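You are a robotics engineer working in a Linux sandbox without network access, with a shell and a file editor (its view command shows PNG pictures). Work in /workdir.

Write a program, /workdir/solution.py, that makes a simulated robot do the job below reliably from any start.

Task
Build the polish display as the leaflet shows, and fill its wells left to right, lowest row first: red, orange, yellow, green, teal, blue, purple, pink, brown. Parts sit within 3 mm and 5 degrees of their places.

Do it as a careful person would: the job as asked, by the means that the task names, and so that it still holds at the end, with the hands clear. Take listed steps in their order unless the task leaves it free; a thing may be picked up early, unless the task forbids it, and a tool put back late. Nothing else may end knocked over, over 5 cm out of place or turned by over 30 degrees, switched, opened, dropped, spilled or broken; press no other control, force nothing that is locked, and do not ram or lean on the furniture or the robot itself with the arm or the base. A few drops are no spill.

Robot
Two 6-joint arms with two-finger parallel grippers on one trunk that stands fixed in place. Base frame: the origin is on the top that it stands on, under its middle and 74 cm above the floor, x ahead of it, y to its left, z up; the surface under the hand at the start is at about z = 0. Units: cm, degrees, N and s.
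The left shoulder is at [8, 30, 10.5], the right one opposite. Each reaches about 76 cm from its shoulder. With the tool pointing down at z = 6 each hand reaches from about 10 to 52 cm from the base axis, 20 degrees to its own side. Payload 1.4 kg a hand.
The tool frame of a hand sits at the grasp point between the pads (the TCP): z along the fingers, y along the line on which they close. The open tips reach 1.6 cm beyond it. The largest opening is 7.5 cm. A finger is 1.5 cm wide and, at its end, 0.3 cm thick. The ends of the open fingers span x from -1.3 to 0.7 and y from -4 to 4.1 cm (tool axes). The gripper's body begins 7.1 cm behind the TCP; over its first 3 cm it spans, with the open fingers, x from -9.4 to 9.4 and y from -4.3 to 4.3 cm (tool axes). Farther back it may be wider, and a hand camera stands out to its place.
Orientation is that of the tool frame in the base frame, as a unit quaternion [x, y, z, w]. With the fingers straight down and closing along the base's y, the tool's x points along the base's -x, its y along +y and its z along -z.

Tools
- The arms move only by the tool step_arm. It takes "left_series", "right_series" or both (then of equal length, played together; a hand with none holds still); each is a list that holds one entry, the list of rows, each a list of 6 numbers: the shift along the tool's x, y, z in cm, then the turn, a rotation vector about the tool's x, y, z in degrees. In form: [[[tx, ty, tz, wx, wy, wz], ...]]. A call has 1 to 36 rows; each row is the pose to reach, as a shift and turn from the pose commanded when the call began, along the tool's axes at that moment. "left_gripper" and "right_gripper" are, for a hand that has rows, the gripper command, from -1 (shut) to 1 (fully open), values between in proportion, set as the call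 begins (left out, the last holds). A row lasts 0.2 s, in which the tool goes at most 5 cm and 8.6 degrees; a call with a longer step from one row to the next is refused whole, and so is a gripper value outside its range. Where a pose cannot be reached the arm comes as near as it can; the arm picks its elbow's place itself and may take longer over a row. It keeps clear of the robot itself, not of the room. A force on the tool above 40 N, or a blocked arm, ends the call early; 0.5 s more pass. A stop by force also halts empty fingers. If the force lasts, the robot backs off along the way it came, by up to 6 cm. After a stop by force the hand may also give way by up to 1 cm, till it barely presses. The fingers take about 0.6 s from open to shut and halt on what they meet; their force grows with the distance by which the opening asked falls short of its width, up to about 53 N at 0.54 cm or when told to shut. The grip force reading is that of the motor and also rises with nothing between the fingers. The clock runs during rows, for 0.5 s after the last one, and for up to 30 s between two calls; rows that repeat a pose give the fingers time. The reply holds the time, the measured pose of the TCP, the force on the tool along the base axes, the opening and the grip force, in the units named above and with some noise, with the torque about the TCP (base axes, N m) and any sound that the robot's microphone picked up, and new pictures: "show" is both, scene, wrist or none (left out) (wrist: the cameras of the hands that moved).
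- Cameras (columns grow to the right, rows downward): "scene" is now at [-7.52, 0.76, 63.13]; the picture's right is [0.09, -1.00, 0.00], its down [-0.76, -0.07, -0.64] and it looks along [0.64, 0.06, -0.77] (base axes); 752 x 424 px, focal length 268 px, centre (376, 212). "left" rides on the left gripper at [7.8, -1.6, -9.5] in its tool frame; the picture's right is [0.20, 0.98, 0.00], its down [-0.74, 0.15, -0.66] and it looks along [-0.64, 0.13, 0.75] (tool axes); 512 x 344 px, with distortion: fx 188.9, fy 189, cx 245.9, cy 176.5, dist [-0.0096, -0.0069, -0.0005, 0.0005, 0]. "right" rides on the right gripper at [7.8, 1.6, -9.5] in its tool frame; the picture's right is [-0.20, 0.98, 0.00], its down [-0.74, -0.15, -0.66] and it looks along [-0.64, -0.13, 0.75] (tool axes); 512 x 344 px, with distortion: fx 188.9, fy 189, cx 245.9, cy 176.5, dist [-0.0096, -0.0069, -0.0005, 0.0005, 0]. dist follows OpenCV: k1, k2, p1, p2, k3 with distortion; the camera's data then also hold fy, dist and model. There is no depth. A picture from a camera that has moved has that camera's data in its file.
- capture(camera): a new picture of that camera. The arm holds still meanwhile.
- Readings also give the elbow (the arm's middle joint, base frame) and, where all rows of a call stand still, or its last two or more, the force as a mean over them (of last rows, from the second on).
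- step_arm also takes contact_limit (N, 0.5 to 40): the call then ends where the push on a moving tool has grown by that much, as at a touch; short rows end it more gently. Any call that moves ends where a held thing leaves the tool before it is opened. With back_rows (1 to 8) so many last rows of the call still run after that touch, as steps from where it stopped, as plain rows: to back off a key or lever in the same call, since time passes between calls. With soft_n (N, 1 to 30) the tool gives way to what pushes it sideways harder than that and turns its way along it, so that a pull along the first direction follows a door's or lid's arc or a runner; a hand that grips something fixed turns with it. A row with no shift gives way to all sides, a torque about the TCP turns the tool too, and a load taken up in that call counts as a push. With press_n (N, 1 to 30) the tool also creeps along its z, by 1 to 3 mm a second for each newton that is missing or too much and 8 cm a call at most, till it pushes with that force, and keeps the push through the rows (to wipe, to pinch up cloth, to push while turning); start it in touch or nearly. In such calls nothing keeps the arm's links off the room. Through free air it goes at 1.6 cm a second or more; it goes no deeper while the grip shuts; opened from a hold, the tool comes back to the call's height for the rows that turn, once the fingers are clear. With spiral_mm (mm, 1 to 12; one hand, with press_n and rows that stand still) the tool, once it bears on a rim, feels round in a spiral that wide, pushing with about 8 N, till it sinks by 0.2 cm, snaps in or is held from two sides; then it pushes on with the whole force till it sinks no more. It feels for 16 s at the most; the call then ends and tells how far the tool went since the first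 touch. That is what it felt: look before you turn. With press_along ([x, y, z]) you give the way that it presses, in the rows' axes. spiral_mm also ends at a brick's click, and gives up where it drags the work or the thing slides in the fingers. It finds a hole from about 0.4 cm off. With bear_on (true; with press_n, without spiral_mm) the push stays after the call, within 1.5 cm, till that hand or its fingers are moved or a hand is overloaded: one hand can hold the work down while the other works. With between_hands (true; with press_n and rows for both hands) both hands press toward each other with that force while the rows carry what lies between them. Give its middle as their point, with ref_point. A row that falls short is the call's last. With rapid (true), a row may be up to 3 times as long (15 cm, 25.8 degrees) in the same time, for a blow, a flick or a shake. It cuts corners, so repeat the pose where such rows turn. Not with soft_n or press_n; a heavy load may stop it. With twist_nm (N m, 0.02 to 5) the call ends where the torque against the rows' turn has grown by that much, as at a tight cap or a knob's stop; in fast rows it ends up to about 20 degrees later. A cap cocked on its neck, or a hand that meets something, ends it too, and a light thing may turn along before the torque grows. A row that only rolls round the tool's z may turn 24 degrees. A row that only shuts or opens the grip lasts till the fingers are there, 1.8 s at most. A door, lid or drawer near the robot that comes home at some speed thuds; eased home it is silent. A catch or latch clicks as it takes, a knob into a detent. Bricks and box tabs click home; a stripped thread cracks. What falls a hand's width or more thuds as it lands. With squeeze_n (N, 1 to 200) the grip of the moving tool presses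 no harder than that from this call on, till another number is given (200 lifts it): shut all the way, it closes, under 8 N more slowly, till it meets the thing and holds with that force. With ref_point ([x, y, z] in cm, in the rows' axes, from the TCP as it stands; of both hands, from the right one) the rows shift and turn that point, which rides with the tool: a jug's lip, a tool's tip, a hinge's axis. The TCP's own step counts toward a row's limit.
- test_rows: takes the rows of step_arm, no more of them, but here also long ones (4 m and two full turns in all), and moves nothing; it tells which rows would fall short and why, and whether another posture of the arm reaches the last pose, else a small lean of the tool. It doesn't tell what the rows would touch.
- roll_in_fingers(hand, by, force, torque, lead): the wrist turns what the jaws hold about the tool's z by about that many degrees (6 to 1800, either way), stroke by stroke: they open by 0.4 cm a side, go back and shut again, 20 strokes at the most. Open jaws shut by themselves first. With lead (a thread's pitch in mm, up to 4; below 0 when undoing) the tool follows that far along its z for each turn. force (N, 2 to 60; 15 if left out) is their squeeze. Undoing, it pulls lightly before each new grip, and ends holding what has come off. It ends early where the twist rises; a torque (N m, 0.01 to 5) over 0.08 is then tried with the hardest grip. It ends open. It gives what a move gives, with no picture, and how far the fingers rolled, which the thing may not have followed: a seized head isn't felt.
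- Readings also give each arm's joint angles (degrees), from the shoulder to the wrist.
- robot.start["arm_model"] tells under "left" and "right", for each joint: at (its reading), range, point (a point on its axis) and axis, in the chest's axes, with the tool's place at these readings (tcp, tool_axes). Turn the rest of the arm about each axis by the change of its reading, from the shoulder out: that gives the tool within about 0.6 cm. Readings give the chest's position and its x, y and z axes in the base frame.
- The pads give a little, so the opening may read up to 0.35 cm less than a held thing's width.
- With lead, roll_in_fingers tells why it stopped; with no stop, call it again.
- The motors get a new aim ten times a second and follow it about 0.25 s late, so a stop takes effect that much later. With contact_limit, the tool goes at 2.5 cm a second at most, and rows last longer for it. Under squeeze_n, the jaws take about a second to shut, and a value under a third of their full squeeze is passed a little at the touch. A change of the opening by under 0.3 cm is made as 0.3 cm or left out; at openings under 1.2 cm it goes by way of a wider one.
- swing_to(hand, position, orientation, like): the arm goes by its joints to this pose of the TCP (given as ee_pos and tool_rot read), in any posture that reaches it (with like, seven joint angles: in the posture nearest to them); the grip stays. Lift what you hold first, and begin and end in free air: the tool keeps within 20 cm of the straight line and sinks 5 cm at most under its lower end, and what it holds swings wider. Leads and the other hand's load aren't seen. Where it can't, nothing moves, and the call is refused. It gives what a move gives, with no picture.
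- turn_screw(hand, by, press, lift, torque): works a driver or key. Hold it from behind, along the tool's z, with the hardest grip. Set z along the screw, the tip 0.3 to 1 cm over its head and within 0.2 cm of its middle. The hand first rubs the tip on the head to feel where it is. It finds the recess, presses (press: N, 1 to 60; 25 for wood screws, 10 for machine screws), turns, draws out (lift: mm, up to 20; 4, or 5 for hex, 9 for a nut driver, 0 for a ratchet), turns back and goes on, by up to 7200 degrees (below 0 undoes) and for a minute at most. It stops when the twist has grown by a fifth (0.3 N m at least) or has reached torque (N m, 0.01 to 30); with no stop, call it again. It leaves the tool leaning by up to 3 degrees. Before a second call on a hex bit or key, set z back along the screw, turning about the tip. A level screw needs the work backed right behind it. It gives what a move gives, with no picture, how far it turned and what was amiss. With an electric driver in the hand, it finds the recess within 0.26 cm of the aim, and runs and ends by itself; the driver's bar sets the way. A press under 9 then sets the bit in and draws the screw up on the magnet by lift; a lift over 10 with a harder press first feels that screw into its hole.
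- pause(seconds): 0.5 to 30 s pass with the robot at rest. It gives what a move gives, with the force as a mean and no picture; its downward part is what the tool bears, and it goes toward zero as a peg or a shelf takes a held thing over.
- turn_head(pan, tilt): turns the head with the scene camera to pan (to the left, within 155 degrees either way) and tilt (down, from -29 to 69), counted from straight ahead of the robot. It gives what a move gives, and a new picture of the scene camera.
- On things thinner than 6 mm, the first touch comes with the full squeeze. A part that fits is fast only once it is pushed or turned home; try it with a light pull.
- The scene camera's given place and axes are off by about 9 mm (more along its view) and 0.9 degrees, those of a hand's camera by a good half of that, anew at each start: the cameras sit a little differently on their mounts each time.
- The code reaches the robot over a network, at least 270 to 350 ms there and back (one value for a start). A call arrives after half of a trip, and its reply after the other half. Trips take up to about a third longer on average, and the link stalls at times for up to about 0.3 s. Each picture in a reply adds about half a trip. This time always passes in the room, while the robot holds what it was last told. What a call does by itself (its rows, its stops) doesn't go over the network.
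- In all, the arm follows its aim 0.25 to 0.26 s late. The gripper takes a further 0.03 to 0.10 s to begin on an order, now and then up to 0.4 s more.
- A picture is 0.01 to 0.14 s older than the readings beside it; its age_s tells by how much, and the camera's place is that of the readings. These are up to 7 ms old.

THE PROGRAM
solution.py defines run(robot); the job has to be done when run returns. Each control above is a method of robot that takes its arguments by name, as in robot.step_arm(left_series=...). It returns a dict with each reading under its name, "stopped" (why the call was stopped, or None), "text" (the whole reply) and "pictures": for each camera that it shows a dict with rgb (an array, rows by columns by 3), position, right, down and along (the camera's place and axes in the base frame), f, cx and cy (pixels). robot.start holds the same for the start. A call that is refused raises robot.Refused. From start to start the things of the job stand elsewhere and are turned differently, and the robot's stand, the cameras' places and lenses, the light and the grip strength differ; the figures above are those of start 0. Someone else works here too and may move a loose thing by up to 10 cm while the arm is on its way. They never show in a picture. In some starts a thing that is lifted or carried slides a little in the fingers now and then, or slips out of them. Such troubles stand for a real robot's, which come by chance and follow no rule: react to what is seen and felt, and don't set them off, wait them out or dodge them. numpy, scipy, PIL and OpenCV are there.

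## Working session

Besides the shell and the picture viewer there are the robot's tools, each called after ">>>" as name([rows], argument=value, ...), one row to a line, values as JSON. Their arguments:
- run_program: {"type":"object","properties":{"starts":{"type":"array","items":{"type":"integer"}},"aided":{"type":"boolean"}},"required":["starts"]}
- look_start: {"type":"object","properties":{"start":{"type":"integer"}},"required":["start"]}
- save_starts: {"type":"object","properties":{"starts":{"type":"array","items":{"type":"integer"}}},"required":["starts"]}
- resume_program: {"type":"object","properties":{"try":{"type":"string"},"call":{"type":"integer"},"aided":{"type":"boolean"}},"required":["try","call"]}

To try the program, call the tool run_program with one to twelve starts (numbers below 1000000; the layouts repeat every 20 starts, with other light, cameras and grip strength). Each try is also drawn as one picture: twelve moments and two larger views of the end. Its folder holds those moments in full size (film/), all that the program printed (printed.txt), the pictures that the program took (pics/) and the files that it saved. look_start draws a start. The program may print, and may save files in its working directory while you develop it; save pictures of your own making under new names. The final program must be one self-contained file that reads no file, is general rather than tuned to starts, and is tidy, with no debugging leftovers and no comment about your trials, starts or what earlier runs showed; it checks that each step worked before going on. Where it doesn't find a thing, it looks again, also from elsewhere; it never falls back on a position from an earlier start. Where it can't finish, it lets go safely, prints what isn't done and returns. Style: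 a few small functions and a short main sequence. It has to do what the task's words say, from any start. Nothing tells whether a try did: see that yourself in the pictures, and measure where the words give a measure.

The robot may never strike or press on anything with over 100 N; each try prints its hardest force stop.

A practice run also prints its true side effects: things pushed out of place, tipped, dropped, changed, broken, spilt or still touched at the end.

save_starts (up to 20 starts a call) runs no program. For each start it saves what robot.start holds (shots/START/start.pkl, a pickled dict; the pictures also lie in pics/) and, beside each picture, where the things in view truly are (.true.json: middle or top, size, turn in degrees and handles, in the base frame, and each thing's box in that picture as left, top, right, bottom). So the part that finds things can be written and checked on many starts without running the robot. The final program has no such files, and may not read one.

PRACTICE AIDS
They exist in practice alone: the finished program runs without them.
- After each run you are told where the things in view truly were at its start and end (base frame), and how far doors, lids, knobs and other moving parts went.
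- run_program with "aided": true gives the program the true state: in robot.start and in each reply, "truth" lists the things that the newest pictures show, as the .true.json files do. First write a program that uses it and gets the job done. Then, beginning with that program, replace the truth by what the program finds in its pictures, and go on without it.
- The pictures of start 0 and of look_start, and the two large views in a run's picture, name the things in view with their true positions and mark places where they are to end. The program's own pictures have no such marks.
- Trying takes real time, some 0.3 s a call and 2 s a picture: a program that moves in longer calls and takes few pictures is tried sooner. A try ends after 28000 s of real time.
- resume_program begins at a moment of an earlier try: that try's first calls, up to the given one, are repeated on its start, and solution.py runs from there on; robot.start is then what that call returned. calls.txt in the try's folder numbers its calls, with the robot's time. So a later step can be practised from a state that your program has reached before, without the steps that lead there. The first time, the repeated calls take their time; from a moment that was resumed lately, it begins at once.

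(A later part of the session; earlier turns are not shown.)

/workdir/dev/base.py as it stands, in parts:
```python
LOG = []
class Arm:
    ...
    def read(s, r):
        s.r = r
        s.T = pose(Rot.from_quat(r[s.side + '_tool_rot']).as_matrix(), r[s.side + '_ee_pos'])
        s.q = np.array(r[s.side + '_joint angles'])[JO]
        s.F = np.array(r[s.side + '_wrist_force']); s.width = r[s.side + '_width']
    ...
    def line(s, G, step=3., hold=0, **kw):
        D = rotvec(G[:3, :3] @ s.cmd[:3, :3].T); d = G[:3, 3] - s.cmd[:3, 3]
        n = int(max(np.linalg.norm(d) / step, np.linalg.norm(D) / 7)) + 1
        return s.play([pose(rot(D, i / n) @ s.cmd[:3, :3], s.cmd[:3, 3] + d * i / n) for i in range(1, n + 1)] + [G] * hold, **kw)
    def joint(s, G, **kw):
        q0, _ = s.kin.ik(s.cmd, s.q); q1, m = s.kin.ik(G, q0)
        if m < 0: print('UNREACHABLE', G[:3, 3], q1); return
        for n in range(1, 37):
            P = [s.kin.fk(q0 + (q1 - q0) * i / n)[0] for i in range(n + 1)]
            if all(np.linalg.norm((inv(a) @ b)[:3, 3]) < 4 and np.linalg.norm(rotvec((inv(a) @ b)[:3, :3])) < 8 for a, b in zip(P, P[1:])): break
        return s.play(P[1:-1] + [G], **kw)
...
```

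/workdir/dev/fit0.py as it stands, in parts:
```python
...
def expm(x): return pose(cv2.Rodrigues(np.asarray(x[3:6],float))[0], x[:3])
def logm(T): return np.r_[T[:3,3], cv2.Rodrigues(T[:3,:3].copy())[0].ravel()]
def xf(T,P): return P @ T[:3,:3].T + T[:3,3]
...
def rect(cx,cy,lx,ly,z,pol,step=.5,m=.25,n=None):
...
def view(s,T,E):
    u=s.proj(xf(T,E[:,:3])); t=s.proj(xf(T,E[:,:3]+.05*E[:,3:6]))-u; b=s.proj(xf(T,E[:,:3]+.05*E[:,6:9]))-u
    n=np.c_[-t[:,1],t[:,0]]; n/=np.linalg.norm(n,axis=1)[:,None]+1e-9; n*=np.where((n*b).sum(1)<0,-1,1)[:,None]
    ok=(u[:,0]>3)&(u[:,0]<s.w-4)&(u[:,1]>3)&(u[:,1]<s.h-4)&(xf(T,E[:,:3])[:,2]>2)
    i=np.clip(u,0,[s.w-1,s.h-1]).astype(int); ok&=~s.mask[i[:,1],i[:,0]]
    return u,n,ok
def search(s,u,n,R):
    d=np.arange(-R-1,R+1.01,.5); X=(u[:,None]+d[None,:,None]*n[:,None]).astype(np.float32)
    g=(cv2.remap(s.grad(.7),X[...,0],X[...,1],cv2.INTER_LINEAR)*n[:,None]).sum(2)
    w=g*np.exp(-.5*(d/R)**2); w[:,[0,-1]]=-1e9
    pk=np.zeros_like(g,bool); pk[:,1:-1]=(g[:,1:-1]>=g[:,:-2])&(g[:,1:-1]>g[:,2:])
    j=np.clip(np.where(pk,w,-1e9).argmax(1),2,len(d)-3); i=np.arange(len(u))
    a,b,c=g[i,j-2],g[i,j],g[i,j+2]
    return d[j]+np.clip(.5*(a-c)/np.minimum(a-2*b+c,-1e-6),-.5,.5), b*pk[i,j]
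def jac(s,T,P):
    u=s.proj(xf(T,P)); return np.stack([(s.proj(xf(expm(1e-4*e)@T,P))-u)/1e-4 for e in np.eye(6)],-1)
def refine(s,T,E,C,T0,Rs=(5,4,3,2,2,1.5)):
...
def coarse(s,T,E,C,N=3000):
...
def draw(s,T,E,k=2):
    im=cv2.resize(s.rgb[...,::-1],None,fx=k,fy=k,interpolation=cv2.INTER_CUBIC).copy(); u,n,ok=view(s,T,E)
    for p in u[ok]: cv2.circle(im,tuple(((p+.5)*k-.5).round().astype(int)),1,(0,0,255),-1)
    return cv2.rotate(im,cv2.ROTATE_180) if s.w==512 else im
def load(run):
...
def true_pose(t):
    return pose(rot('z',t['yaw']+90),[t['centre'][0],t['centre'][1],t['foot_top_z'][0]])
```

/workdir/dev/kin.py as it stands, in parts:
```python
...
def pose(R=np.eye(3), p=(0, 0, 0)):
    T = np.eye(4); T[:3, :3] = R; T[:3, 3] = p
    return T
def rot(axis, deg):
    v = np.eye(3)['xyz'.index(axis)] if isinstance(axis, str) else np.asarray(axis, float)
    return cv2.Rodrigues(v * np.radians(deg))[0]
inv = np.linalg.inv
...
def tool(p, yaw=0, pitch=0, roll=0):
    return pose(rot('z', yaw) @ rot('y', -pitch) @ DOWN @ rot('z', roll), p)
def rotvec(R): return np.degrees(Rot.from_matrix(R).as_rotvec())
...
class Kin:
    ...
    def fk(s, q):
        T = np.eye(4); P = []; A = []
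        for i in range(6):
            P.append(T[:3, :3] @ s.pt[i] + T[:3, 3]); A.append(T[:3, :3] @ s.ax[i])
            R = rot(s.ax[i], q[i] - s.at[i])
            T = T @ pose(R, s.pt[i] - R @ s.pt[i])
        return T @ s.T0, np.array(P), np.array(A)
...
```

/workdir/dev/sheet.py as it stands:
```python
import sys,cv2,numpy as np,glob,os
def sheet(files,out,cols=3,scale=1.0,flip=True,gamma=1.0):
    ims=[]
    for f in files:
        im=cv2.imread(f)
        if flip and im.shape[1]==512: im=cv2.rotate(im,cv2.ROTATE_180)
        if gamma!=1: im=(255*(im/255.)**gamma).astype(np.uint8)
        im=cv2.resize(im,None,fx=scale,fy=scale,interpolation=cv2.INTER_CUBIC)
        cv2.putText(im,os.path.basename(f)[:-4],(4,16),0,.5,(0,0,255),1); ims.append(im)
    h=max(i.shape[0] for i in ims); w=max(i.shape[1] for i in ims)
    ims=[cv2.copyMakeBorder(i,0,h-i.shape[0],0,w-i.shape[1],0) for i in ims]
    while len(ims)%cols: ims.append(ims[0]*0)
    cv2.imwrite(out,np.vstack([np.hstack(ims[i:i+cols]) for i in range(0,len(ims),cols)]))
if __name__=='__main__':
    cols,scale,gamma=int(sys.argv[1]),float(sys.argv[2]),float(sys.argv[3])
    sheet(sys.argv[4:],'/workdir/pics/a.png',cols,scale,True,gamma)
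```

View /workdir/pics/a.png

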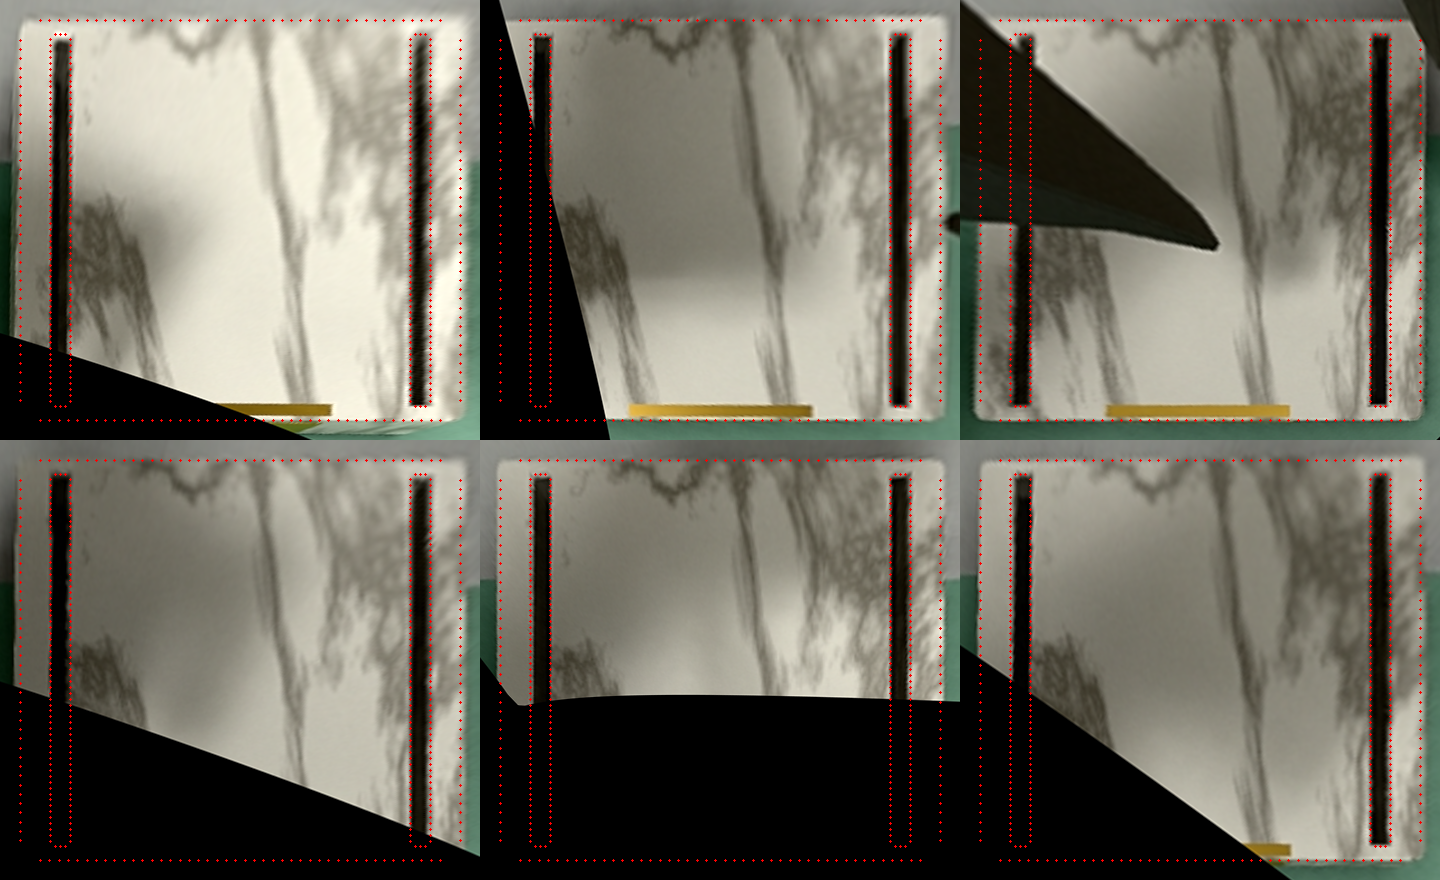

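```bash
cd /workdir/dev && cat > t3.py <<'E'
from fit0 import *
import sys
from scipy.sparse import lil_matrix
run=sys.argv[1]
st,S=load(run)
TF=true_pose([t for t in st['truth'] if 'foot' in t['name']][0])
SH=[true_pose(t) for t in st['truth'] if 'shelf' in t['name']]
names='slot_y slot_w slot_l slot_x gold_w gold_l sh_slot_y sh_slot_w sh_slot_l well_y well_w well_l shw shl fw fl'.split()
d0=np.array([8.8,.9,18.4,0,.6,9,8.8,.9,2.2,5,3,3,4.2,20.6,20,22])
def model(d,xs):
    E=[rect(0,0,d[14],d[15],1.8,1,m=1,n=(20,20))]+[rect(d[3],y,d[2],d[1],1.8,-1,n=(30,3)) for y in(-d[0],d[0])]+[rect(-10+d[4]/2,0,d[4],d[5],1.8,-1,n=(1,10))[[0,1]+list(range(12,22))]]
    F=np.vstack(E); F=np.c_[xf(TF,F[:,:3]),F[:,3:6]@TF[:3,:3].T,F[:,6:]@TF[:3,:3].T]; out=[F]
    for T,x in zip(SH,xs.reshape(-1,3)):
        T=T@pose(rot('z',x[2]),[x[0],x[1],0])
        E=np.vstack([rect(0,0,d[12],d[13],1.6,1,m=.6,n=(4,20))]+[rect(0,y,d[8],d[7],1.6,-1,n=(4,2)) for y in(-d[6],d[6])]+[rect(0,y,d[10],d[11],1.6,-1,m=.4,n=(4,4)) for y in(-d[9],0,d[9])])
        out.append(np.c_[xf(T,E[:,:3]),E[:,3:6]@T[:3,:3].T,E[:,6:]@T[:3,:3].T])
    return np.vstack(out)
d=d0.copy(); xs=np.zeros(9); E=model(d,xs)
C=np.diag(np.r_[[.5]*3,[.05]*3]**2)
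for s in S:
    T0=inv(s.T); s.V,n,H,fr=max((refine(s,T,E,C,T0) for T in coarse(s,T0,E,C)),key=lambda a:a[1])
for it in range(6):
    E=model(d,xs); x=np.r_[d,xs]; dE=[(model((x+1e-3*e)[:len(d)],(x+1e-3*e)[len(d):])[:,:3]-E[:,:3])/1e-3 for e in np.eye(len(x))]
    H=np.diag(np.r_[np.ones(len(d)),np.ones(9)]*1.); b=np.zeros(len(x)); rs=[]
    for s in S:
        s.V,_,s.H,s.fr=refine(s,s.V,E,C,inv(s.T),(3,2))
        u,n,ok=view(s,s.V,E); r,g=search(s,u[ok],n[ok],2.5); Jf=jac(s,s.V,E[ok,:3]); J=np.einsum('ij,ijk->ik',n[ok],Jf)
        Jd=np.stack([((e[ok]@s.V[:3,:3].T)*J[:,:3]).sum(1) for e in dE],1)
        w=(g>8)*np.minimum(g/30,1)/(1+(r/.6)**2)**2*4; Hc=J.T@(J*w[:,None])+inv(C); B=Jd.T@(J*w[:,None])
        H+=Jd.T@(Jd*w[:,None])-B@inv(Hc)@B.T; b+=Jd.T@(w*r); rs+=list(r[g>8])
    x=x+np.linalg.solve(H,b); d,xs=x[:len(d)],x[len(d):]
print(dict(zip(names,d.round(3).tolist())),xs,np.median(np.abs(rs)))
pickle.dump([(s.side,s.q,s.T,s.tool,inv(s.V),s.H,s.cmd) for s in S],open(f'cal_{run}.pkl','wb'))
cv2.imwrite('../pics/a.png',np.vstack([np.hstack([draw(s,s.V,E,1.5) for s in S[i:i+40:34]]) for i in (3,5)]))
for s in S[::3]:
    D=inv(s.V); print(s.side[0],s.q.round(),D[:3,3]-s.T[:3,3],rotvec(D[:3,:3]@s.T[:3,:3].T),round(s.fr,2))
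E
python3 t3.py 004_start3 | head -1; python3 t3.py 004_start0
```

```text
{'slot_y': 3.55, 'slot_w': 0.07, 'slot_l': 7.557, 'slot_x': 0.083, 'gold_w': 6.304, 'gold_l': 4.007, 'sh_slot_y': 3.372, 'sh_slot_w': 0.298, 'sh_slot_l': 0.739, 'well_y': 1.982, 'well_w': 0.864, 'well_l': 0.967, 'shw': 1.68, 'shl': 7.818, 'fw': 8.322, 'fl': 8.784} [-11.01  -2.9    1.18  10.33  -3.33  -0.32  14.75  -3.34  -0.75] 1.0692236659218257
{'slot_y': 9.494, 'slot_w': 0.873, 'slot_l': 17.968, 'slot_x': -0.666, 'gold_w': 0.163, 'gold_l': 9.742, 'sh_slot_y': 9.524, 'sh_slot_w': 0.97, 'sh_slot_l': 2.771, 'well_y': 5.649, 'well_w': 3.109, 'well_l': 3.021, 'shw': 4.796, 'shl': 22.168, 'fw': 18.226, 'fl': 23.74} [ 1.67  0.64 -0.69 -1.91 -0.48  0.72 -2.77 -0.57  0.95] 0.6719824099370573
l [ 29. -33. 134.  36.  91.  -5.] [ 0.6  -0.53 -0.24] [-0.41 -0.34  2.32] 0.18
l [45. 33. 62. 77. 90. 34.] [-0.07 -0.57 -0.66] [ 1.8  -2.05  2.1 ] 0.1
l [43. 18. 86. 66. 89. 72.] [ 0.32 -0.09 -1.18] [ 0.94 -1.87  1.84] 0.15
l [43. 18. 86. 66. 89. 72.] [ 0.53  0.09 -1.13] [ 0.78 -1.76  2.1 ] 0.17
l [ 32. -16. 113.  48.  90.  -2.] [-0.04  0.29  0.24] [ 0.21 -0.52  2.33] 0.12
l [37.  5. 98. 45. 89. 18.] [ 0.07 -0.1  -0.08] [ 1.11 -1.34  1.97] 0.13
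l [37.  6. 97. 45. 88. 18.] [-0.13 -0.8   0.69] [ 3.31 -1.6   2.35] 0.26
l [ 24.  -9. 123.  46.  89.  21.] [ 0.07  0.08 -0.32] [ 1.02 -1.25  2.1 ] 0.09
l [ 37.  20.  85.  67.  91. -58.] [-0.68 -0.12  0.45] [ 1.47 -1.98  2.26] 0.26
l [ 42. -11. 116.  52.  92. -39.] [-0.06  0.54  0.15] [ 0.51 -1.87  2.22] 0.24
l [ 47.   8.  90.  74.  91. -47.] [-0.22 -0.4   0.05] [ 1.46 -2.81  1.9 ] 0.17
l [ 35.  -5. 105.  62.  92. -48.] [-0.2  -0.01 -0.63] [-0.11 -1.87  2.89] 0.17
r [ 53.  41.  44.  70.  90. -10.] [-0.25 -0.43 -0.03] [-3.29  0.82  2.07] 0.24
r [ 58.  43.  46.  69.  91. -16.] [-0.21 -0.17 -0.35] [-2.97 -1.61  3.89] 0.2
r [ 58.  44.  44.  70.  91. -16.] [-0.14 -0.13 -0.34] [-2.77 -1.56  3.9 ] 0.2
r [53. 50. 32. 78. 89. 42.] [ 0.02 -0.78 -0.21] [-2.22  1.49  2.8 ] 0.15
r [43. 12. 92. 57. 88. 59.] [-0.29 -0.08  0.15] [-0.82  1.87  3.39] 0.1
r [ 41.  10. 102.  38.  87.  45.] [-0.05 -0.48 -0.17] [-1.56  1.72  3.01] 0.1
r [48. 19. 82. 45. 87. 65.] [-0.32 -0.34 -0.47] [-2.3   0.73  3.02] 0.14
r [ 60.  24.  79.  41.  91. -17.] [-0.55 -0.23  0.4 ] [-4.84 -0.25  1.76] 0.18
r [41. 40. 48. 77. 89. 48.] [-0.61 -0.52  0.17] [-0.64  1.84  3.47] 0.1
r [41. 39. 50. 76. 89. 48.] [-0.88 -0.76  0.01] [-0.39  0.96  3.58] 0.14
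r [49. 49. 41. 77. 90. 10.] [-0.8  -0.1   0.33] [-2.29 -1.45  3.85] 0.18
```

View /workdir/pics/a.png

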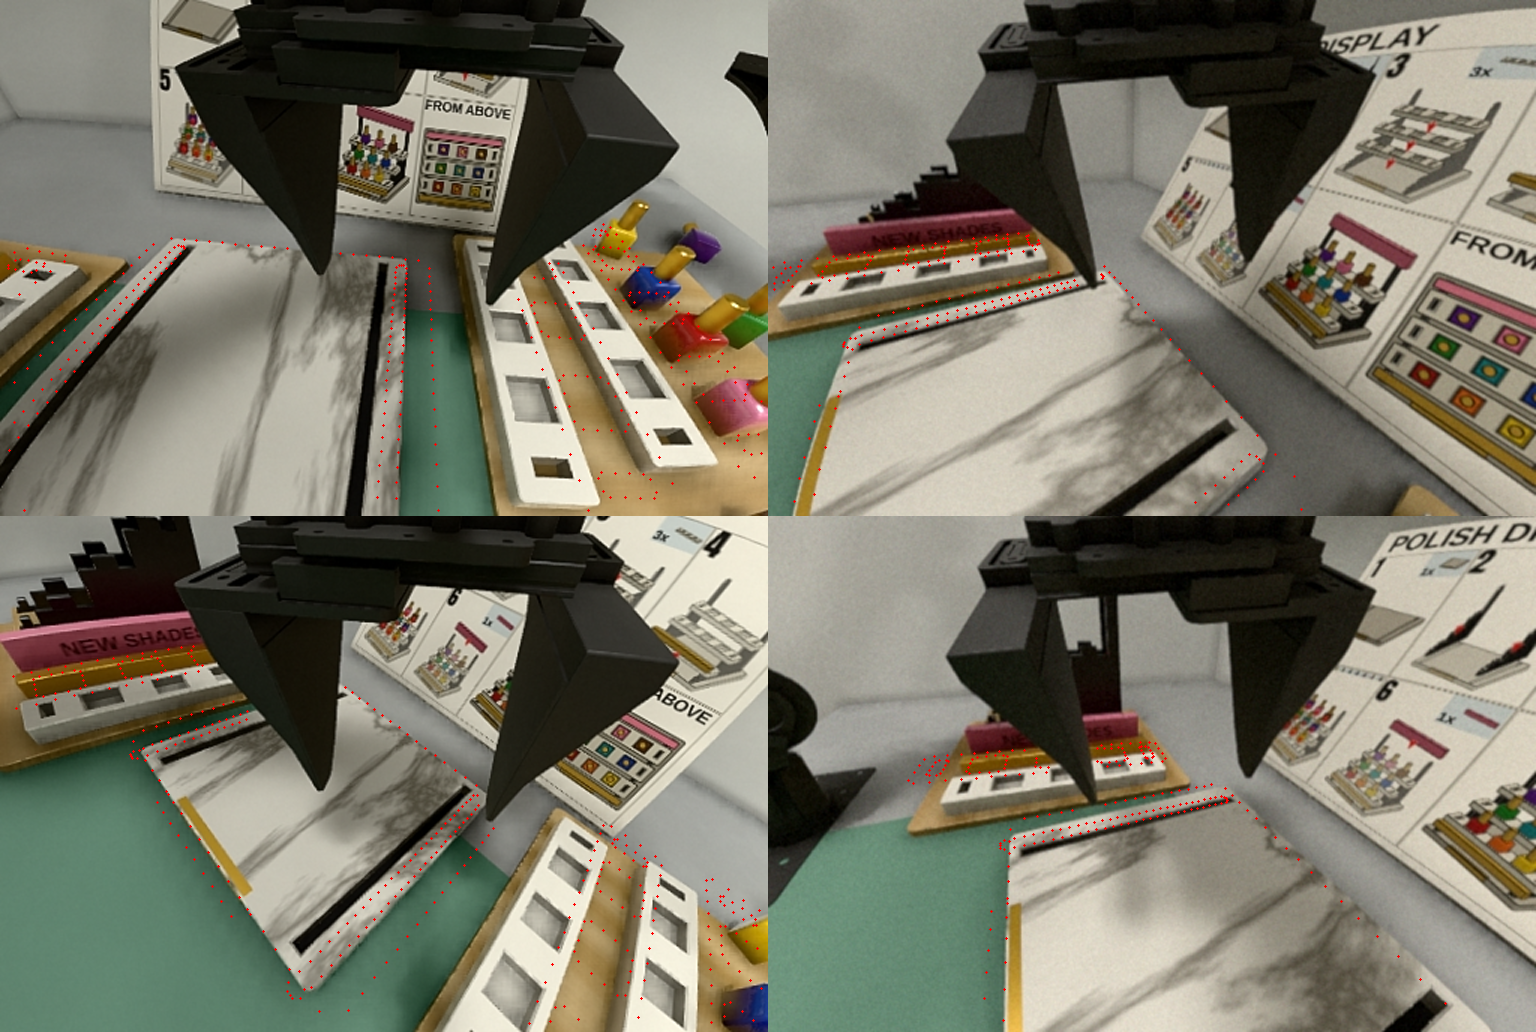

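```bash
cd /workdir/dev && python3 - <<'E'
s=open('t3.py').read()
s=s.replace("H=np.diag(np.r_[np.ones(len(d)),np.ones(9)]*1.); b=np.zeros(len(x))","H=np.diag(1/np.r_[np.ones(len(d)-4),[.002]*4,[.03,.03,.4]*3]**2); b=-H@(x-np.r_[d0,np.zeros(9)])")
s=s.replace("b+=Jd.T@(w*r);","b+=Jd.T@(w*r)-B@inv(Hc)@(J.T@(w*r)-inv(C)@logm(s.V@s.T));")
s=s.replace("range(6):\n    E=","range(10):\n    E=")
open('t3.py','w').write(s)
E
python3 t3.py 004_start3 | head -1; python3 t3.py 004_start0
```

```text
{'slot_y': 8.793, 'slot_w': 0.831, 'slot_l': 18.425, 'slot_x': -0.024, 'gold_w': 0.76, 'gold_l': 9.118, 'sh_slot_y': 8.828, 'sh_slot_w': 0.853, 'sh_slot_l': 2.065, 'well_y': 5.191, 'well_w': 2.673, 'well_l': 2.677, 'shw': 4.203, 'shl': 20.6, 'fw': 20.0, 'fl': 21.998} [ 0.09 -0.02 -0.01  0.03  0.02 -0.73  0.04  0.09 -0.77] 0.17439405965893423
{'slot_y': 8.794, 'slot_w': 0.835, 'slot_l': 18.433, 'slot_x': -0.028, 'gold_w': 0.765, 'gold_l': 9.126, 'sh_slot_y': 8.805, 'sh_slot_w': 0.861, 'sh_slot_l': 2.059, 'well_y': 5.198, 'well_w': 2.684, 'well_l': 2.677, 'shw': 4.205, 'shl': 20.6, 'fw': 20.0, 'fl': 21.999} [-0.03  0.02  0.15 -0.   -0.02 -0.02 -0.01 -0.02  0.22] 0.18946365275084356
l [ 29. -33. 134.  36.  91.  -5.] [-0.03 -0.42 -0.06] [-0.17 -0.75  2.9 ] 0.85
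l [45. 33. 62. 77. 90. 34.] [ 0.02 -0.45 -0.67] [ 0.97 -2.34  1.51] 0.96
l [43. 18. 86. 66. 89. 72.] [ 0.02 -0.22 -0.73] [ 0.94 -2.02  1.93] 0.92
l [43. 18. 86. 66. 89. 72.] [ 0.2  -0.14 -0.78] [ 1.   -2.01  2.19] 0.93
l [ 32. -16. 113.  48.  90.  -2.] [-0.1  -0.6  -0.15] [ 0.22 -1.03  2.69] 0.86
l [37.  5. 98. 45. 89. 18.] [ 0.11 -0.48 -0.27] [ 0.63 -1.11  2.37] 0.94
l [37.  6. 97. 45. 88. 18.] [ 0.19 -0.48 -0.3 ] [ 0.56 -1.06  2.66] 0.95
l [ 24.  -9. 123.  46.  89.  21.] [ 0.21 -0.25 -0.32] [ 1.16 -1.47  2.21] 0.91
l [ 37.  20.  85.  67.  91. -58.] [-0.43 -0.65  0.21] [ 1.3  -2.28  2.15] 0.92
l [ 42. -11. 116.  52.  92. -39.] [-0.28 -0.52  0.01] [ 0.57 -1.75  2.25] 0.86
l [ 47.   8.  90.  74.  91. -47.] [-0.38 -0.61 -0.02] [ 1.05 -2.48  2.3 ] 0.93
l [ 35.  -5. 105.  62.  92. -48.] [-0.24 -0.5   0.  ] [ 0.62 -1.69  2.65] 0.86
r [ 53.  41.  44.  70.  90. -10.] [-0.1  -1.37 -0.02] [-1.83  0.54  3.33] 0.89
r [ 58.  43.  46.  69.  91. -16.] [ 0.23 -1.38 -0.09] [-1.98  0.7   3.54] 0.92
r [ 58.  44.  44.  70.  91. -16.] [ 0.28 -1.35 -0.03] [-1.87  0.67  3.46] 0.91
r [53. 50. 32. 78. 89. 42.] [-0.53 -0.99  0.24] [-1.63  1.03  3.33] 0.95
r [43. 12. 92. 57. 88. 59.] [-0.87 -0.4   0.33] [-1.07  0.98  3.74] 0.96
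r [ 41.  10. 102.  38.  87.  45.] [-0.87 -0.63  0.06] [-1.61  0.52  3.58] 0.92
r [48. 19. 82. 45. 87. 65.] [-0.87 -0.54 -0.  ] [-1.83  0.23  3.66] 0.94
r [ 60.  24.  79.  41.  91. -17.] [ 0.33 -1.33 -0.25] [-2.47 -0.07  3.3 ] 0.87
r [41. 40. 48. 77. 89. 48.] [-0.82 -0.52  0.37] [-0.93  1.26  3.49] 0.97
r [41. 39. 50. 76. 89. 48.] [-0.67 -0.57  0.35] [-0.96  1.38  3.29] 0.95
r [49. 49. 41. 77. 90. 10.] [-0.27 -1.17  0.44] [-1.18  1.32  3.43] 0.89
```

View /workdir/pics/a.png

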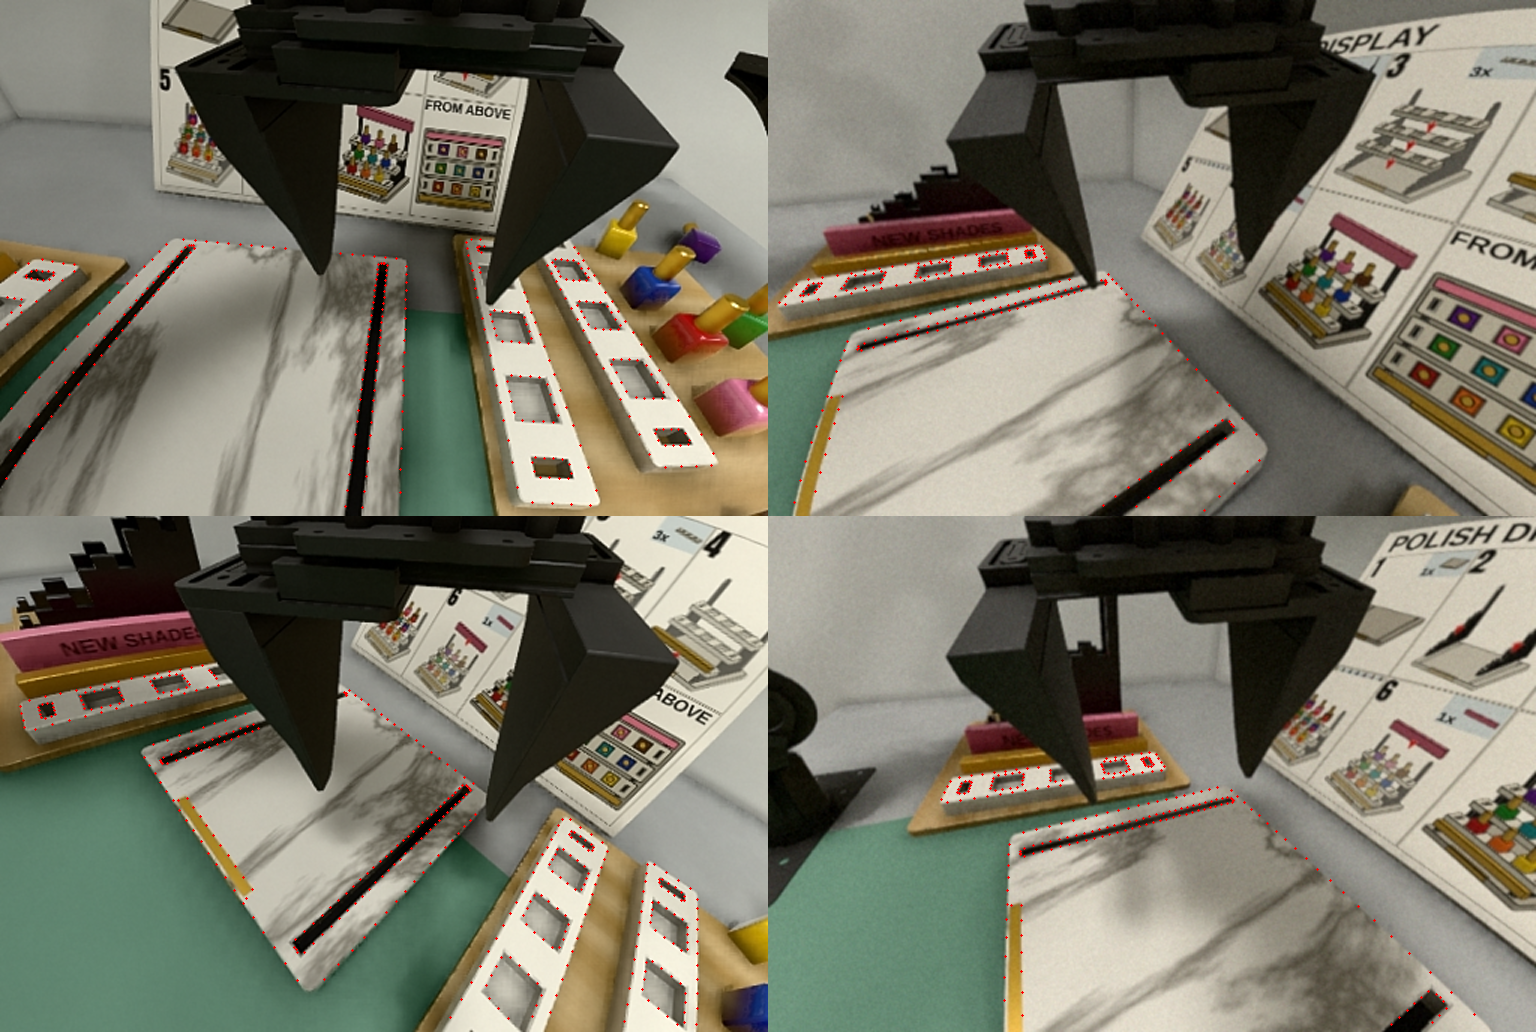

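```bash
cd /workdir/dev && cat > t4.py <<'E'
from fit0 import *
import sys
for run in ('004_start0','004_start3'):
  st,L=pickle.load(open(f'../runs/{run}/log.pkl','rb')); D=pickle.load(open(f'cal_{run}.pkl','rb'))
  for side in ('left','right'):
    K=Kin(st,side); Q=[d for d in D if d[0]==side]
    M0=inv(Q[0][3])@Q[0][2]
    print(run,side,'fk err',np.abs([(K.fk(d[1])[0]-d[3])[:3,3] for d in Q]).max(0),'mount',M0[:3,3], np.std([(inv(d[3])@d[2])[:3,3] for d in Q],0))
    prev=[Q[0][1]]+[d[1] for d in Q[:-1]]
    for mode in ('off','off+grav','off+grav+lash','off+grav+lash+base'):
      A=[];b=[];Ws=[]
      for d,pq in zip(Q,prev):
        T,P,Ax=K.fk(d[1]); Cc=d[2]; Rc=Cc[:3,:3]
        J=np.vstack([Rc.T@np.cross(Ax,Cc[:3,3]-P).T, Rc.T@Ax.T])*np.pi/180
        ms=[(P[1]+P[2])/2,(P[2]+P[3])/2,(P[3]+P[4])/2,P[5],xf(T,np.array([-3.,0,-9]))]; mm=[1.2,1.,.4,.4,.8]
        tau=np.array([sum(m*np.cross(p-P[i],[0,0,-9.8])@Ax[i] for k,(p,m) in enumerate(zip(ms,mm)) if k+1>=i)/100 for i in range(6)])
        cols=[J*1.5,np.diag([.4]*3+[.01]*3)]
        if 'grav' in mode: cols.append(J*tau*[0,.3,.3,1,1,3])
        if 'lash' in mode: cols.append(J*np.tanh((d[1]-pq)/.3)*.3)
        if 'base' in mode: cols.append(np.vstack([np.c_[Rc.T*.1,Rc.T@np.cross(np.eye(3),Cc[:3,3]-[6,30 if side=='left' else -30,0]).T*.01],np.c_[np.zeros((3,3)),Rc.T*.01]]))
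        A.append(np.hstack(cols)); b.append(logm(inv(Cc)@d[4])); Ws.append(np.linalg.cholesky(inv(inv(d[5])*2+np.diag([.03]*3+[.0015]*3)**2)).T)
      AA=np.vstack([w@a for w,a in zip(Ws,A)]+[np.eye(A[0].shape[1])]); bb=np.r_[np.concatenate([w@x for w,x in zip(Ws,b)]),np.zeros(A[0].shape[1])]
      x=np.linalg.lstsq(AA,bb,rcond=None)[0]; r=np.array([y-a@x for a,y in zip(A,b)])
      tcp=[logm(M0@expm(e)@inv(M0))[:3] for e in r]
      print('  %-20s'%mode,'cam',r[:,:3].std(0),np.degrees(r[:,3:].std(0)),'tcp',np.std(tcp,0),'chi',round(np.std(AA@x-bb),2))
      if 'base' in mode: print('     ',x[:6]*1.5,x[6:12],x[12:18],x[18:24]*.3,x[24:])
E
python3 t4.py
```

```text
004_start0 left fk err [0.05 0.04 0.07] mount [ 7.77 -1.6  -9.57] [0.02 0.02 0.01]
  off                  cam [0.11 0.08 0.08] [0.13 0.26 0.19] tcp [0.08 0.09 0.07] chi 1.83
  off+grav             cam [0.1  0.07 0.09] [0.12 0.24 0.18] tcp [0.07 0.09 0.07] chi 1.72
  off+grav+lash        cam [0.09 0.06 0.07] [0.13 0.16 0.17] tcp [0.06 0.08 0.06] chi 1.4
  off+grav+lash+base   cam [0.06 0.05 0.05] [0.11 0.16 0.11] tcp [0.04 0.05 0.04] chi 1.07
      [ 0.5   0.34 -0.55 -1.39  2.14  1.92] [ 0.41  0.46  0.87  0.28  0.44 -0.54] [-0.    0.1   0.77  0.08  0.48  0.67] [-0.14 -0.05 -0.04 -0.05 -0.04 -0.14] [-0.84 -0.81  0.5  -0.29 -1.72 -0.13]
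004_start0 right fk err [0.06 0.05 0.06] mount [ 7.78  1.57 -9.46] [0.02 0.02 0.02]
  off                  cam [0.07 0.07 0.06] [0.14 0.13 0.12] tcp [0.06 0.07 0.08] chi 1.45
  off+grav             cam [0.07 0.07 0.06] [0.12 0.14 0.1 ] tcp [0.06 0.07 0.08] chi 1.37
  off+grav+lash        cam [0.06 0.06 0.06] [0.12 0.13 0.08] tcp [0.06 0.06 0.07] chi 1.26
  off+grav+lash+base   cam [0.05 0.05 0.04] [0.09 0.09 0.09] tcp [0.04 0.05 0.04] chi 0.96
      [-0.54  0.1  -0.82  1.53 -1.76 -3.16] [ 0.41 -0.7  -2.25  0.37  0.49 -0.84] [-0.    0.06  0.2   0.16  0.55 -0.06] [-0.03 -0.06 -0.05 -0.03 -0.03 -0.11] [ 3.6  -0.72 -1.18 -0.92 -0.62 -0.14]
004_start3 left fk err [0.04 0.05 0.06] mount [ 7.77 -1.6  -9.6 ] [0.03 0.03 0.02]
  off                  cam [0.12 0.14 0.09] [0.17 0.24 0.17] tcp [0.14 0.1  0.06] chi 2.15
  off+grav             cam [0.1  0.12 0.08] [0.16 0.17 0.15] tcp [0.12 0.09 0.05] chi 1.77
  off+grav+lash        cam [0.09 0.11 0.08] [0.16 0.14 0.12] tcp [0.1  0.09 0.04] chi 1.54
  off+grav+lash+base   cam [0.05 0.05 0.03] [0.08 0.11 0.08] tcp [0.04 0.05 0.03] chi 0.92
      [-0.08 -0.11 -1.19  0.2  -1.41  3.49] [ 0.39  0.23 -0.23 -0.4   0.9  -0.68] [0.   0.15 0.66 0.11 0.87 0.67] [-0.13 -0.05 -0.02 -0.01 -0.02 -0.05] [ 0.66  5.96 -0.81  0.17 -0.59  0.03]
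004_start3 right fk err [0.06 0.05 0.07] mount [ 7.79  1.56 -9.41] [0.02 0.03 0.02]
  off                  cam [0.15 0.11 0.11] [0.16 0.17 0.19] tcp [0.1  0.16 0.1 ] chi 1.83
  off+grav             cam [0.14 0.1  0.11] [0.14 0.15 0.19] tcp [0.09 0.15 0.1 ] chi 1.75
  off+grav+lash        cam [0.13 0.1  0.1 ] [0.14 0.15 0.19] tcp [0.09 0.13 0.1 ] chi 1.54
  off+grav+lash+base   cam [0.07 0.05 0.06] [0.11 0.12 0.08] tcp [0.05 0.06 0.04] chi 0.87
      [-0.67  0.87 -0.6  -0.16 -2.02 -0.71] [-0.46  0.86  0.54 -0.66  0.59  0.38] [0.   0.12 0.13 0.23 0.37 0.13] [-0.11 -0.02 -0.   -0.02 -0.02 -0.06] [-1.19 -0.02 -0.02 -0.56 -2.22 -0.17]
```

```bash
cd /workdir
cd dev && cat > e3.py <<'E'
def run(robot):
    L, R = Arm(robot, 'left'), Arm(robot, 'right')
    def shot(a, p, yaw, pitch, **kw):
        a.joint(tool(p, yaw, pitch), show='wrist', **kw)
    def cap(c): LOG.append((c, None, robot.capture(camera=c)))
    shot(L, (36, 24, 18), 0, 20)
    shot(L, (31, 28, 22), 85, 25)
    shot(L, (31, 32, 25), 88, 25)
    shot(L, (38, 30, 25), 100, 30)
    shot(L, (24, 30, 25), 70, 25)
    shot(L, (28, 24, 16), 40, 15)
    shot(L, (20, 34, 22), 20, 20)
    shot(L, (34, 16, 16), 0, 20)
    for p, y in (((40, -26, 12), 0), ((45, -33, 13), -20), ((33, -27, 12), -50), ((50, -36, 10), -10), ((20, -14, 10), 30)):
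        shot(R, p, y, 20 if p[0] > 44 else 5)
    shot(R, (30, -14, 18), 60, 30)
    shot(R, (34, -8, 13), 85, 40)
    for g in (.5, 0, -.5, -1, 1):
        L.line(L.cmd, hold=3, grip=g, show='wrist')
    for yaw, pitch, z in ((0, 0, 8), (0, 30, 12), (-45, 0, 8), (-90, 0, 8), (-135, 0, 8), (45, 0, 8), (80, 0, 8), (0, -15, 5), (-90, 40, 10), (60, 45, 12)):
        shot(L, (32, 14, z), yaw, pitch); cap('right'); cap('scene')
    pickle.dump((robot.start, LOG), open('log.pkl', 'wb'))
E
cat kin.py base.py e3.py > ../solution.py
```

```text
(no output)
```

>>> run_program(starts=[0], aided=true)

```text
start 0: the program ran to its end; ended at 68 s after 45 calls; force stops 0; side effects: none; picture: runs/005_start0/film.png
truly, at the start (base frame, cm): marble display foot middle [34.3, 9.0, 0.9], turned -90.0 degrees; stepped side panel middle [30.6, 47.5, 11.0], turned -94.0 degrees; stepped side panel middle [30.3, 42.1, 11.0], turned -94.0 degrees; white display shelf middle [29.3, 27.0, 1.6], turned -4.0 degrees; square red gel bottle middle [37.3, -24.2, 4.0], turned -90.0 degrees; square orange gel bottle middle [30.6, -31.0, 4.0], turned -173.0 degrees; square yellow gel bottle middle [49.8, -25.0, 4.0], turned 151.0 degrees; white display shelf middle [37.3, -10.0, 1.6], turned 0.0 degrees; square green gel bottle middle [39.4, -30.3, 4.0], turned -123.0 degrees; square teal gel bottle middle [16.5, -13.1, 3.2], turned -173.0 degrees; square blue gel bottle middle [42.5, -24.2, 4.0], turned -90.0 degrees; white display shelf middle [39.1, -17.8, 1.6], turned 2.0 degrees; square purple gel bottle middle [53.3, -38.4, 1.3], turned -118.0 degrees; square pink gel bottle middle [32.1, -24.2, 4.0], turned -90.0 degrees; square brown gel bottle middle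 [24.7, -20.2, 4.0], turned 47.0 degrees; gold front rail middle [29.7, 32.5, 1.7], turned -4.0 degrees
truly, at the end (base frame, cm): marble display foot middle [34.3, 9.0, 0.9], turned -90.0 degrees; stepped side panel middle [30.6, 47.5, 11.0], turned -94.0 degrees; stepped side panel middle [30.3, 42.1, 11.0], turned -94.0 degrees; white display shelf middle [29.3, 27.0, 1.6], turned -4.0 degrees; square red gel bottle middle [37.3, -24.2, 4.0], turned -90.0 degrees; square orange gel bottle middle [30.6, -31.0, 4.0], turned -173.0 degrees; square yellow gel bottle middle [49.8, -25.0, 4.0], turned 151.0 degrees; white display shelf middle [37.3, -10.0, 1.6], turned 0.0 degrees; square green gel bottle middle [39.4, -30.3, 4.0], turned -123.0 degrees; square teal gel bottle middle [16.5, -13.1, 3.2], turned -173.0 degrees; square blue gel bottle middle [42.5, -24.2, 4.0], turned -90.0 degrees; white display shelf middle [39.1, -17.8, 1.6], turned 2.0 degrees; square purple gel bottle middle [53.3, -38.4, 1.3], turned -118.0 degrees; square pink gel bottle middle [32.1, -24.2, 4.0], turned -90.0 degrees; square brown gel bottle middle [24.7, -20.2, 4.0], turned 47.0 degrees; gold front rail middle [29.7, 32.5, 1.7], turned -4.0 degrees
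UNREACHABLE [31. 28. 22.] [ 11.5    0.46  81.43 101.13 114.83  97.16]
UNREACHABLE [31. 32. 25.] [  2.4    2.12  72.14 105.93 115.    90.44]
UNREACHABLE [38. 30. 25.] [  7.72  26.87  40.94 122.16 118.44 110.24]
UNREACHABLE [24. 30. 25.] [  9.57 -15.08  87.06 103.2  114.56  78.52]
UNREACHABLE [32. 14. 12.] [ 47.31  15.2   93.2   88.17 132.46 113.78]
```

```bash
cd /workdir; ls runs/005_start0/pics/*.png | xargs -n1 basename | tr '\n' ' '; python3 dev/sheet.py 3 1 0.8 $(ls runs/005_start0/pics/*right.png | tail -10 | head -9)
```

```text
000_left.png 000_right.png 000_scene.png 001_left.png 002_left.png 003_left.png 005_left.png 006_right.png 007_right.png 009_right.png 010_right.png 011_right.png 013_right.png 014_right.png 015_left.png 017_left.png 018_left.png 019_left.png 021_left.png 022_left.png 023_right.png 024_scene.png 025_left.png 026_right.png 027_scene.png 028_left.png 029_right.png 030_scene.png 031_left.png 032_right.png 033_scene.png 034_left.png 035_right.png 036_scene.png 037_left.png 039_right.png 040_scene.png 041_left.png 042_right.png 043_scene.png 044_left.png 045_right.png 046_scene.png 047_left.png 048_right.png 049_scene.png 050_right.png 051_scene.png 
```

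View /workdir/pics/a.png

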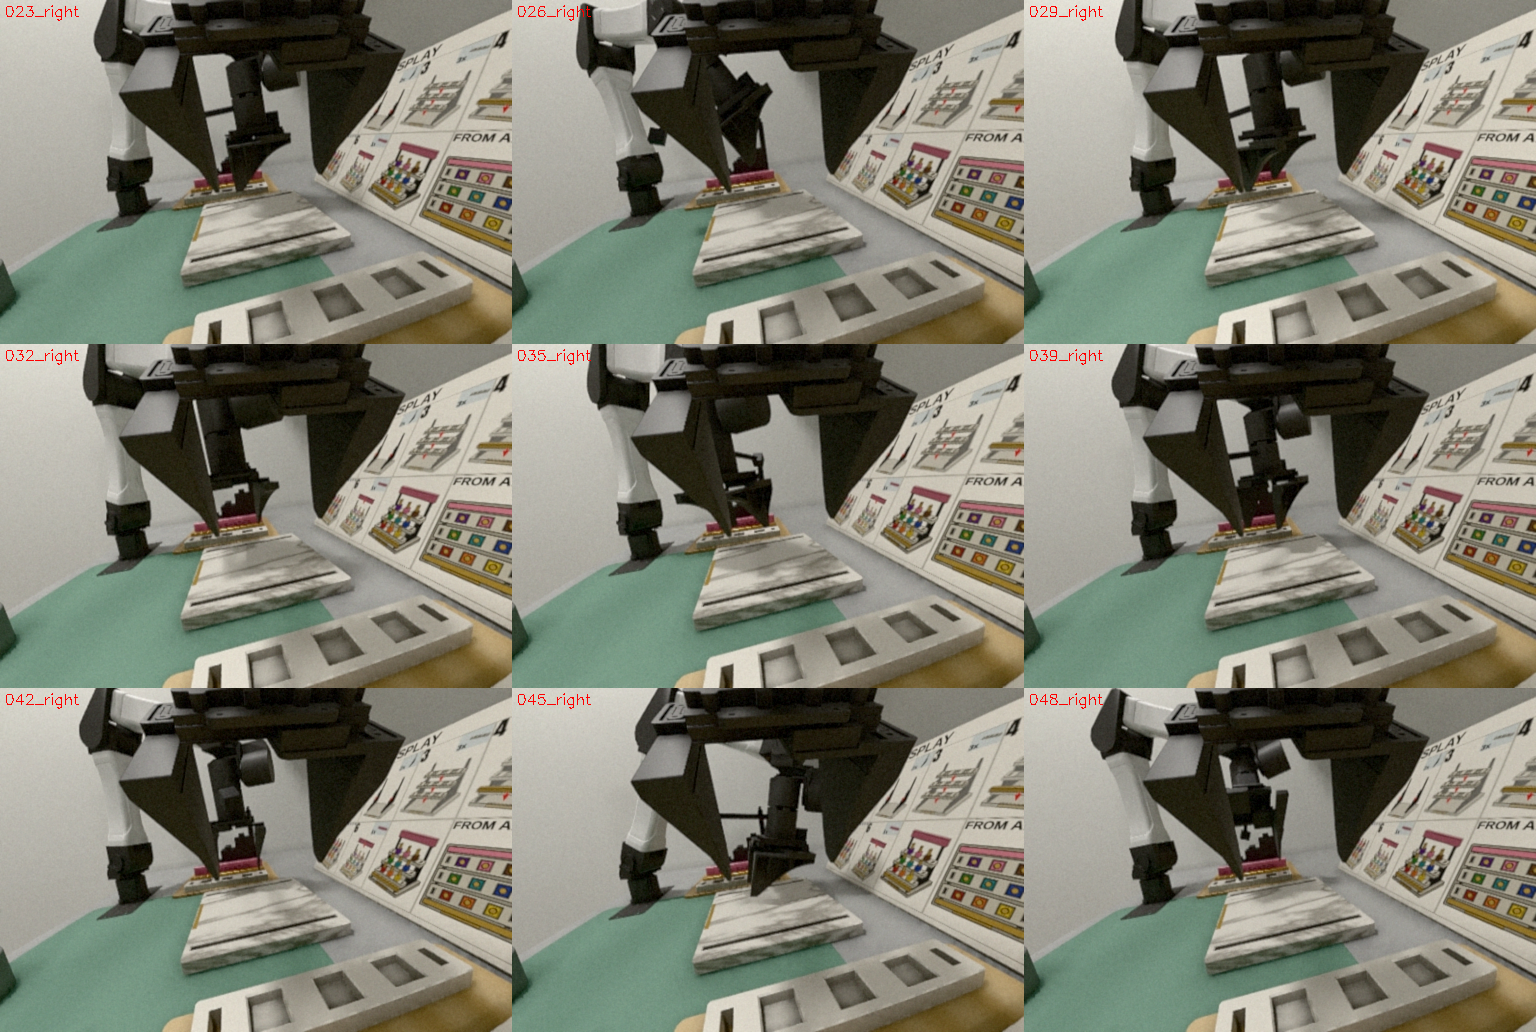

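```bash
cd /workdir; python3 -c "
import cv2,numpy as np,pickle
st,L=pickle.load(open('runs/005_start0/log.pkl','rb'))
print([(i,s,r.get('left_width'),list(r['pictures'])) for i,(s,c,r) in enumerate(L)][10:18])
def G(i,c='left'):
    b=L[i][2]['pictures'][c]['rgb'][...,::-1]; b=(255*(b/255.)**.55).astype(np.uint8)[130:344,50:410]
    b=cv2.resize(b,None,fx=2.5,fy=2.5,interpolation=cv2.INTER_CUBIC).copy()
    for u in range(60,410,20): cv2.putText(b,str(u),(int((u-49.5)*2.5)-10,12),0,.35,(0,0,255)); cv2.line(b,(int((u-49.5)*2.5),14),(int((u-49.5)*2.5),22),(0,0,255))
    for v in range(140,344,20): cv2.putText(b,str(v),(10,int((v-129.5)*2.5)+4),0,.35,(0,0,255)); cv2.line(b,(0,int((v-129.5)*2.5)),(8,int((v-129.5)*2.5)),(0,0,255))
    return b
cv2.imwrite('pics/a.png',np.vstack([np.hstack([G(2),G(12)]),np.hstack([G(13),G(14)])]))
"; python3 -c "
import cv2,numpy as np
def L(n): return cv2.rotate(cv2.imread(f'/workdir/runs/005_start0/pics/{n}.png'),cv2.ROTATE_180)
cv2.imwrite('/workdir/pics/b.png',np.hstack([cv2.resize(L(n)[130:,80:440],None,fx=2.5,fy=2.5,interpolation=cv2.INTER_CUBIC) for n in ('007_right','009_right')]))"
```

```text
[(10, 'right', 7.5, ['right']), (11, 'left', 5.6, ['left']), (12, 'left', 3.8, ['left']), (13, 'left', 1.9, ['left']), (14, 'left', 0.0, ['left']), (15, 'left', 7.45, ['left']), (16, 'left', 7.45, ['left']), (17, 'right', None, ['right'])]
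```

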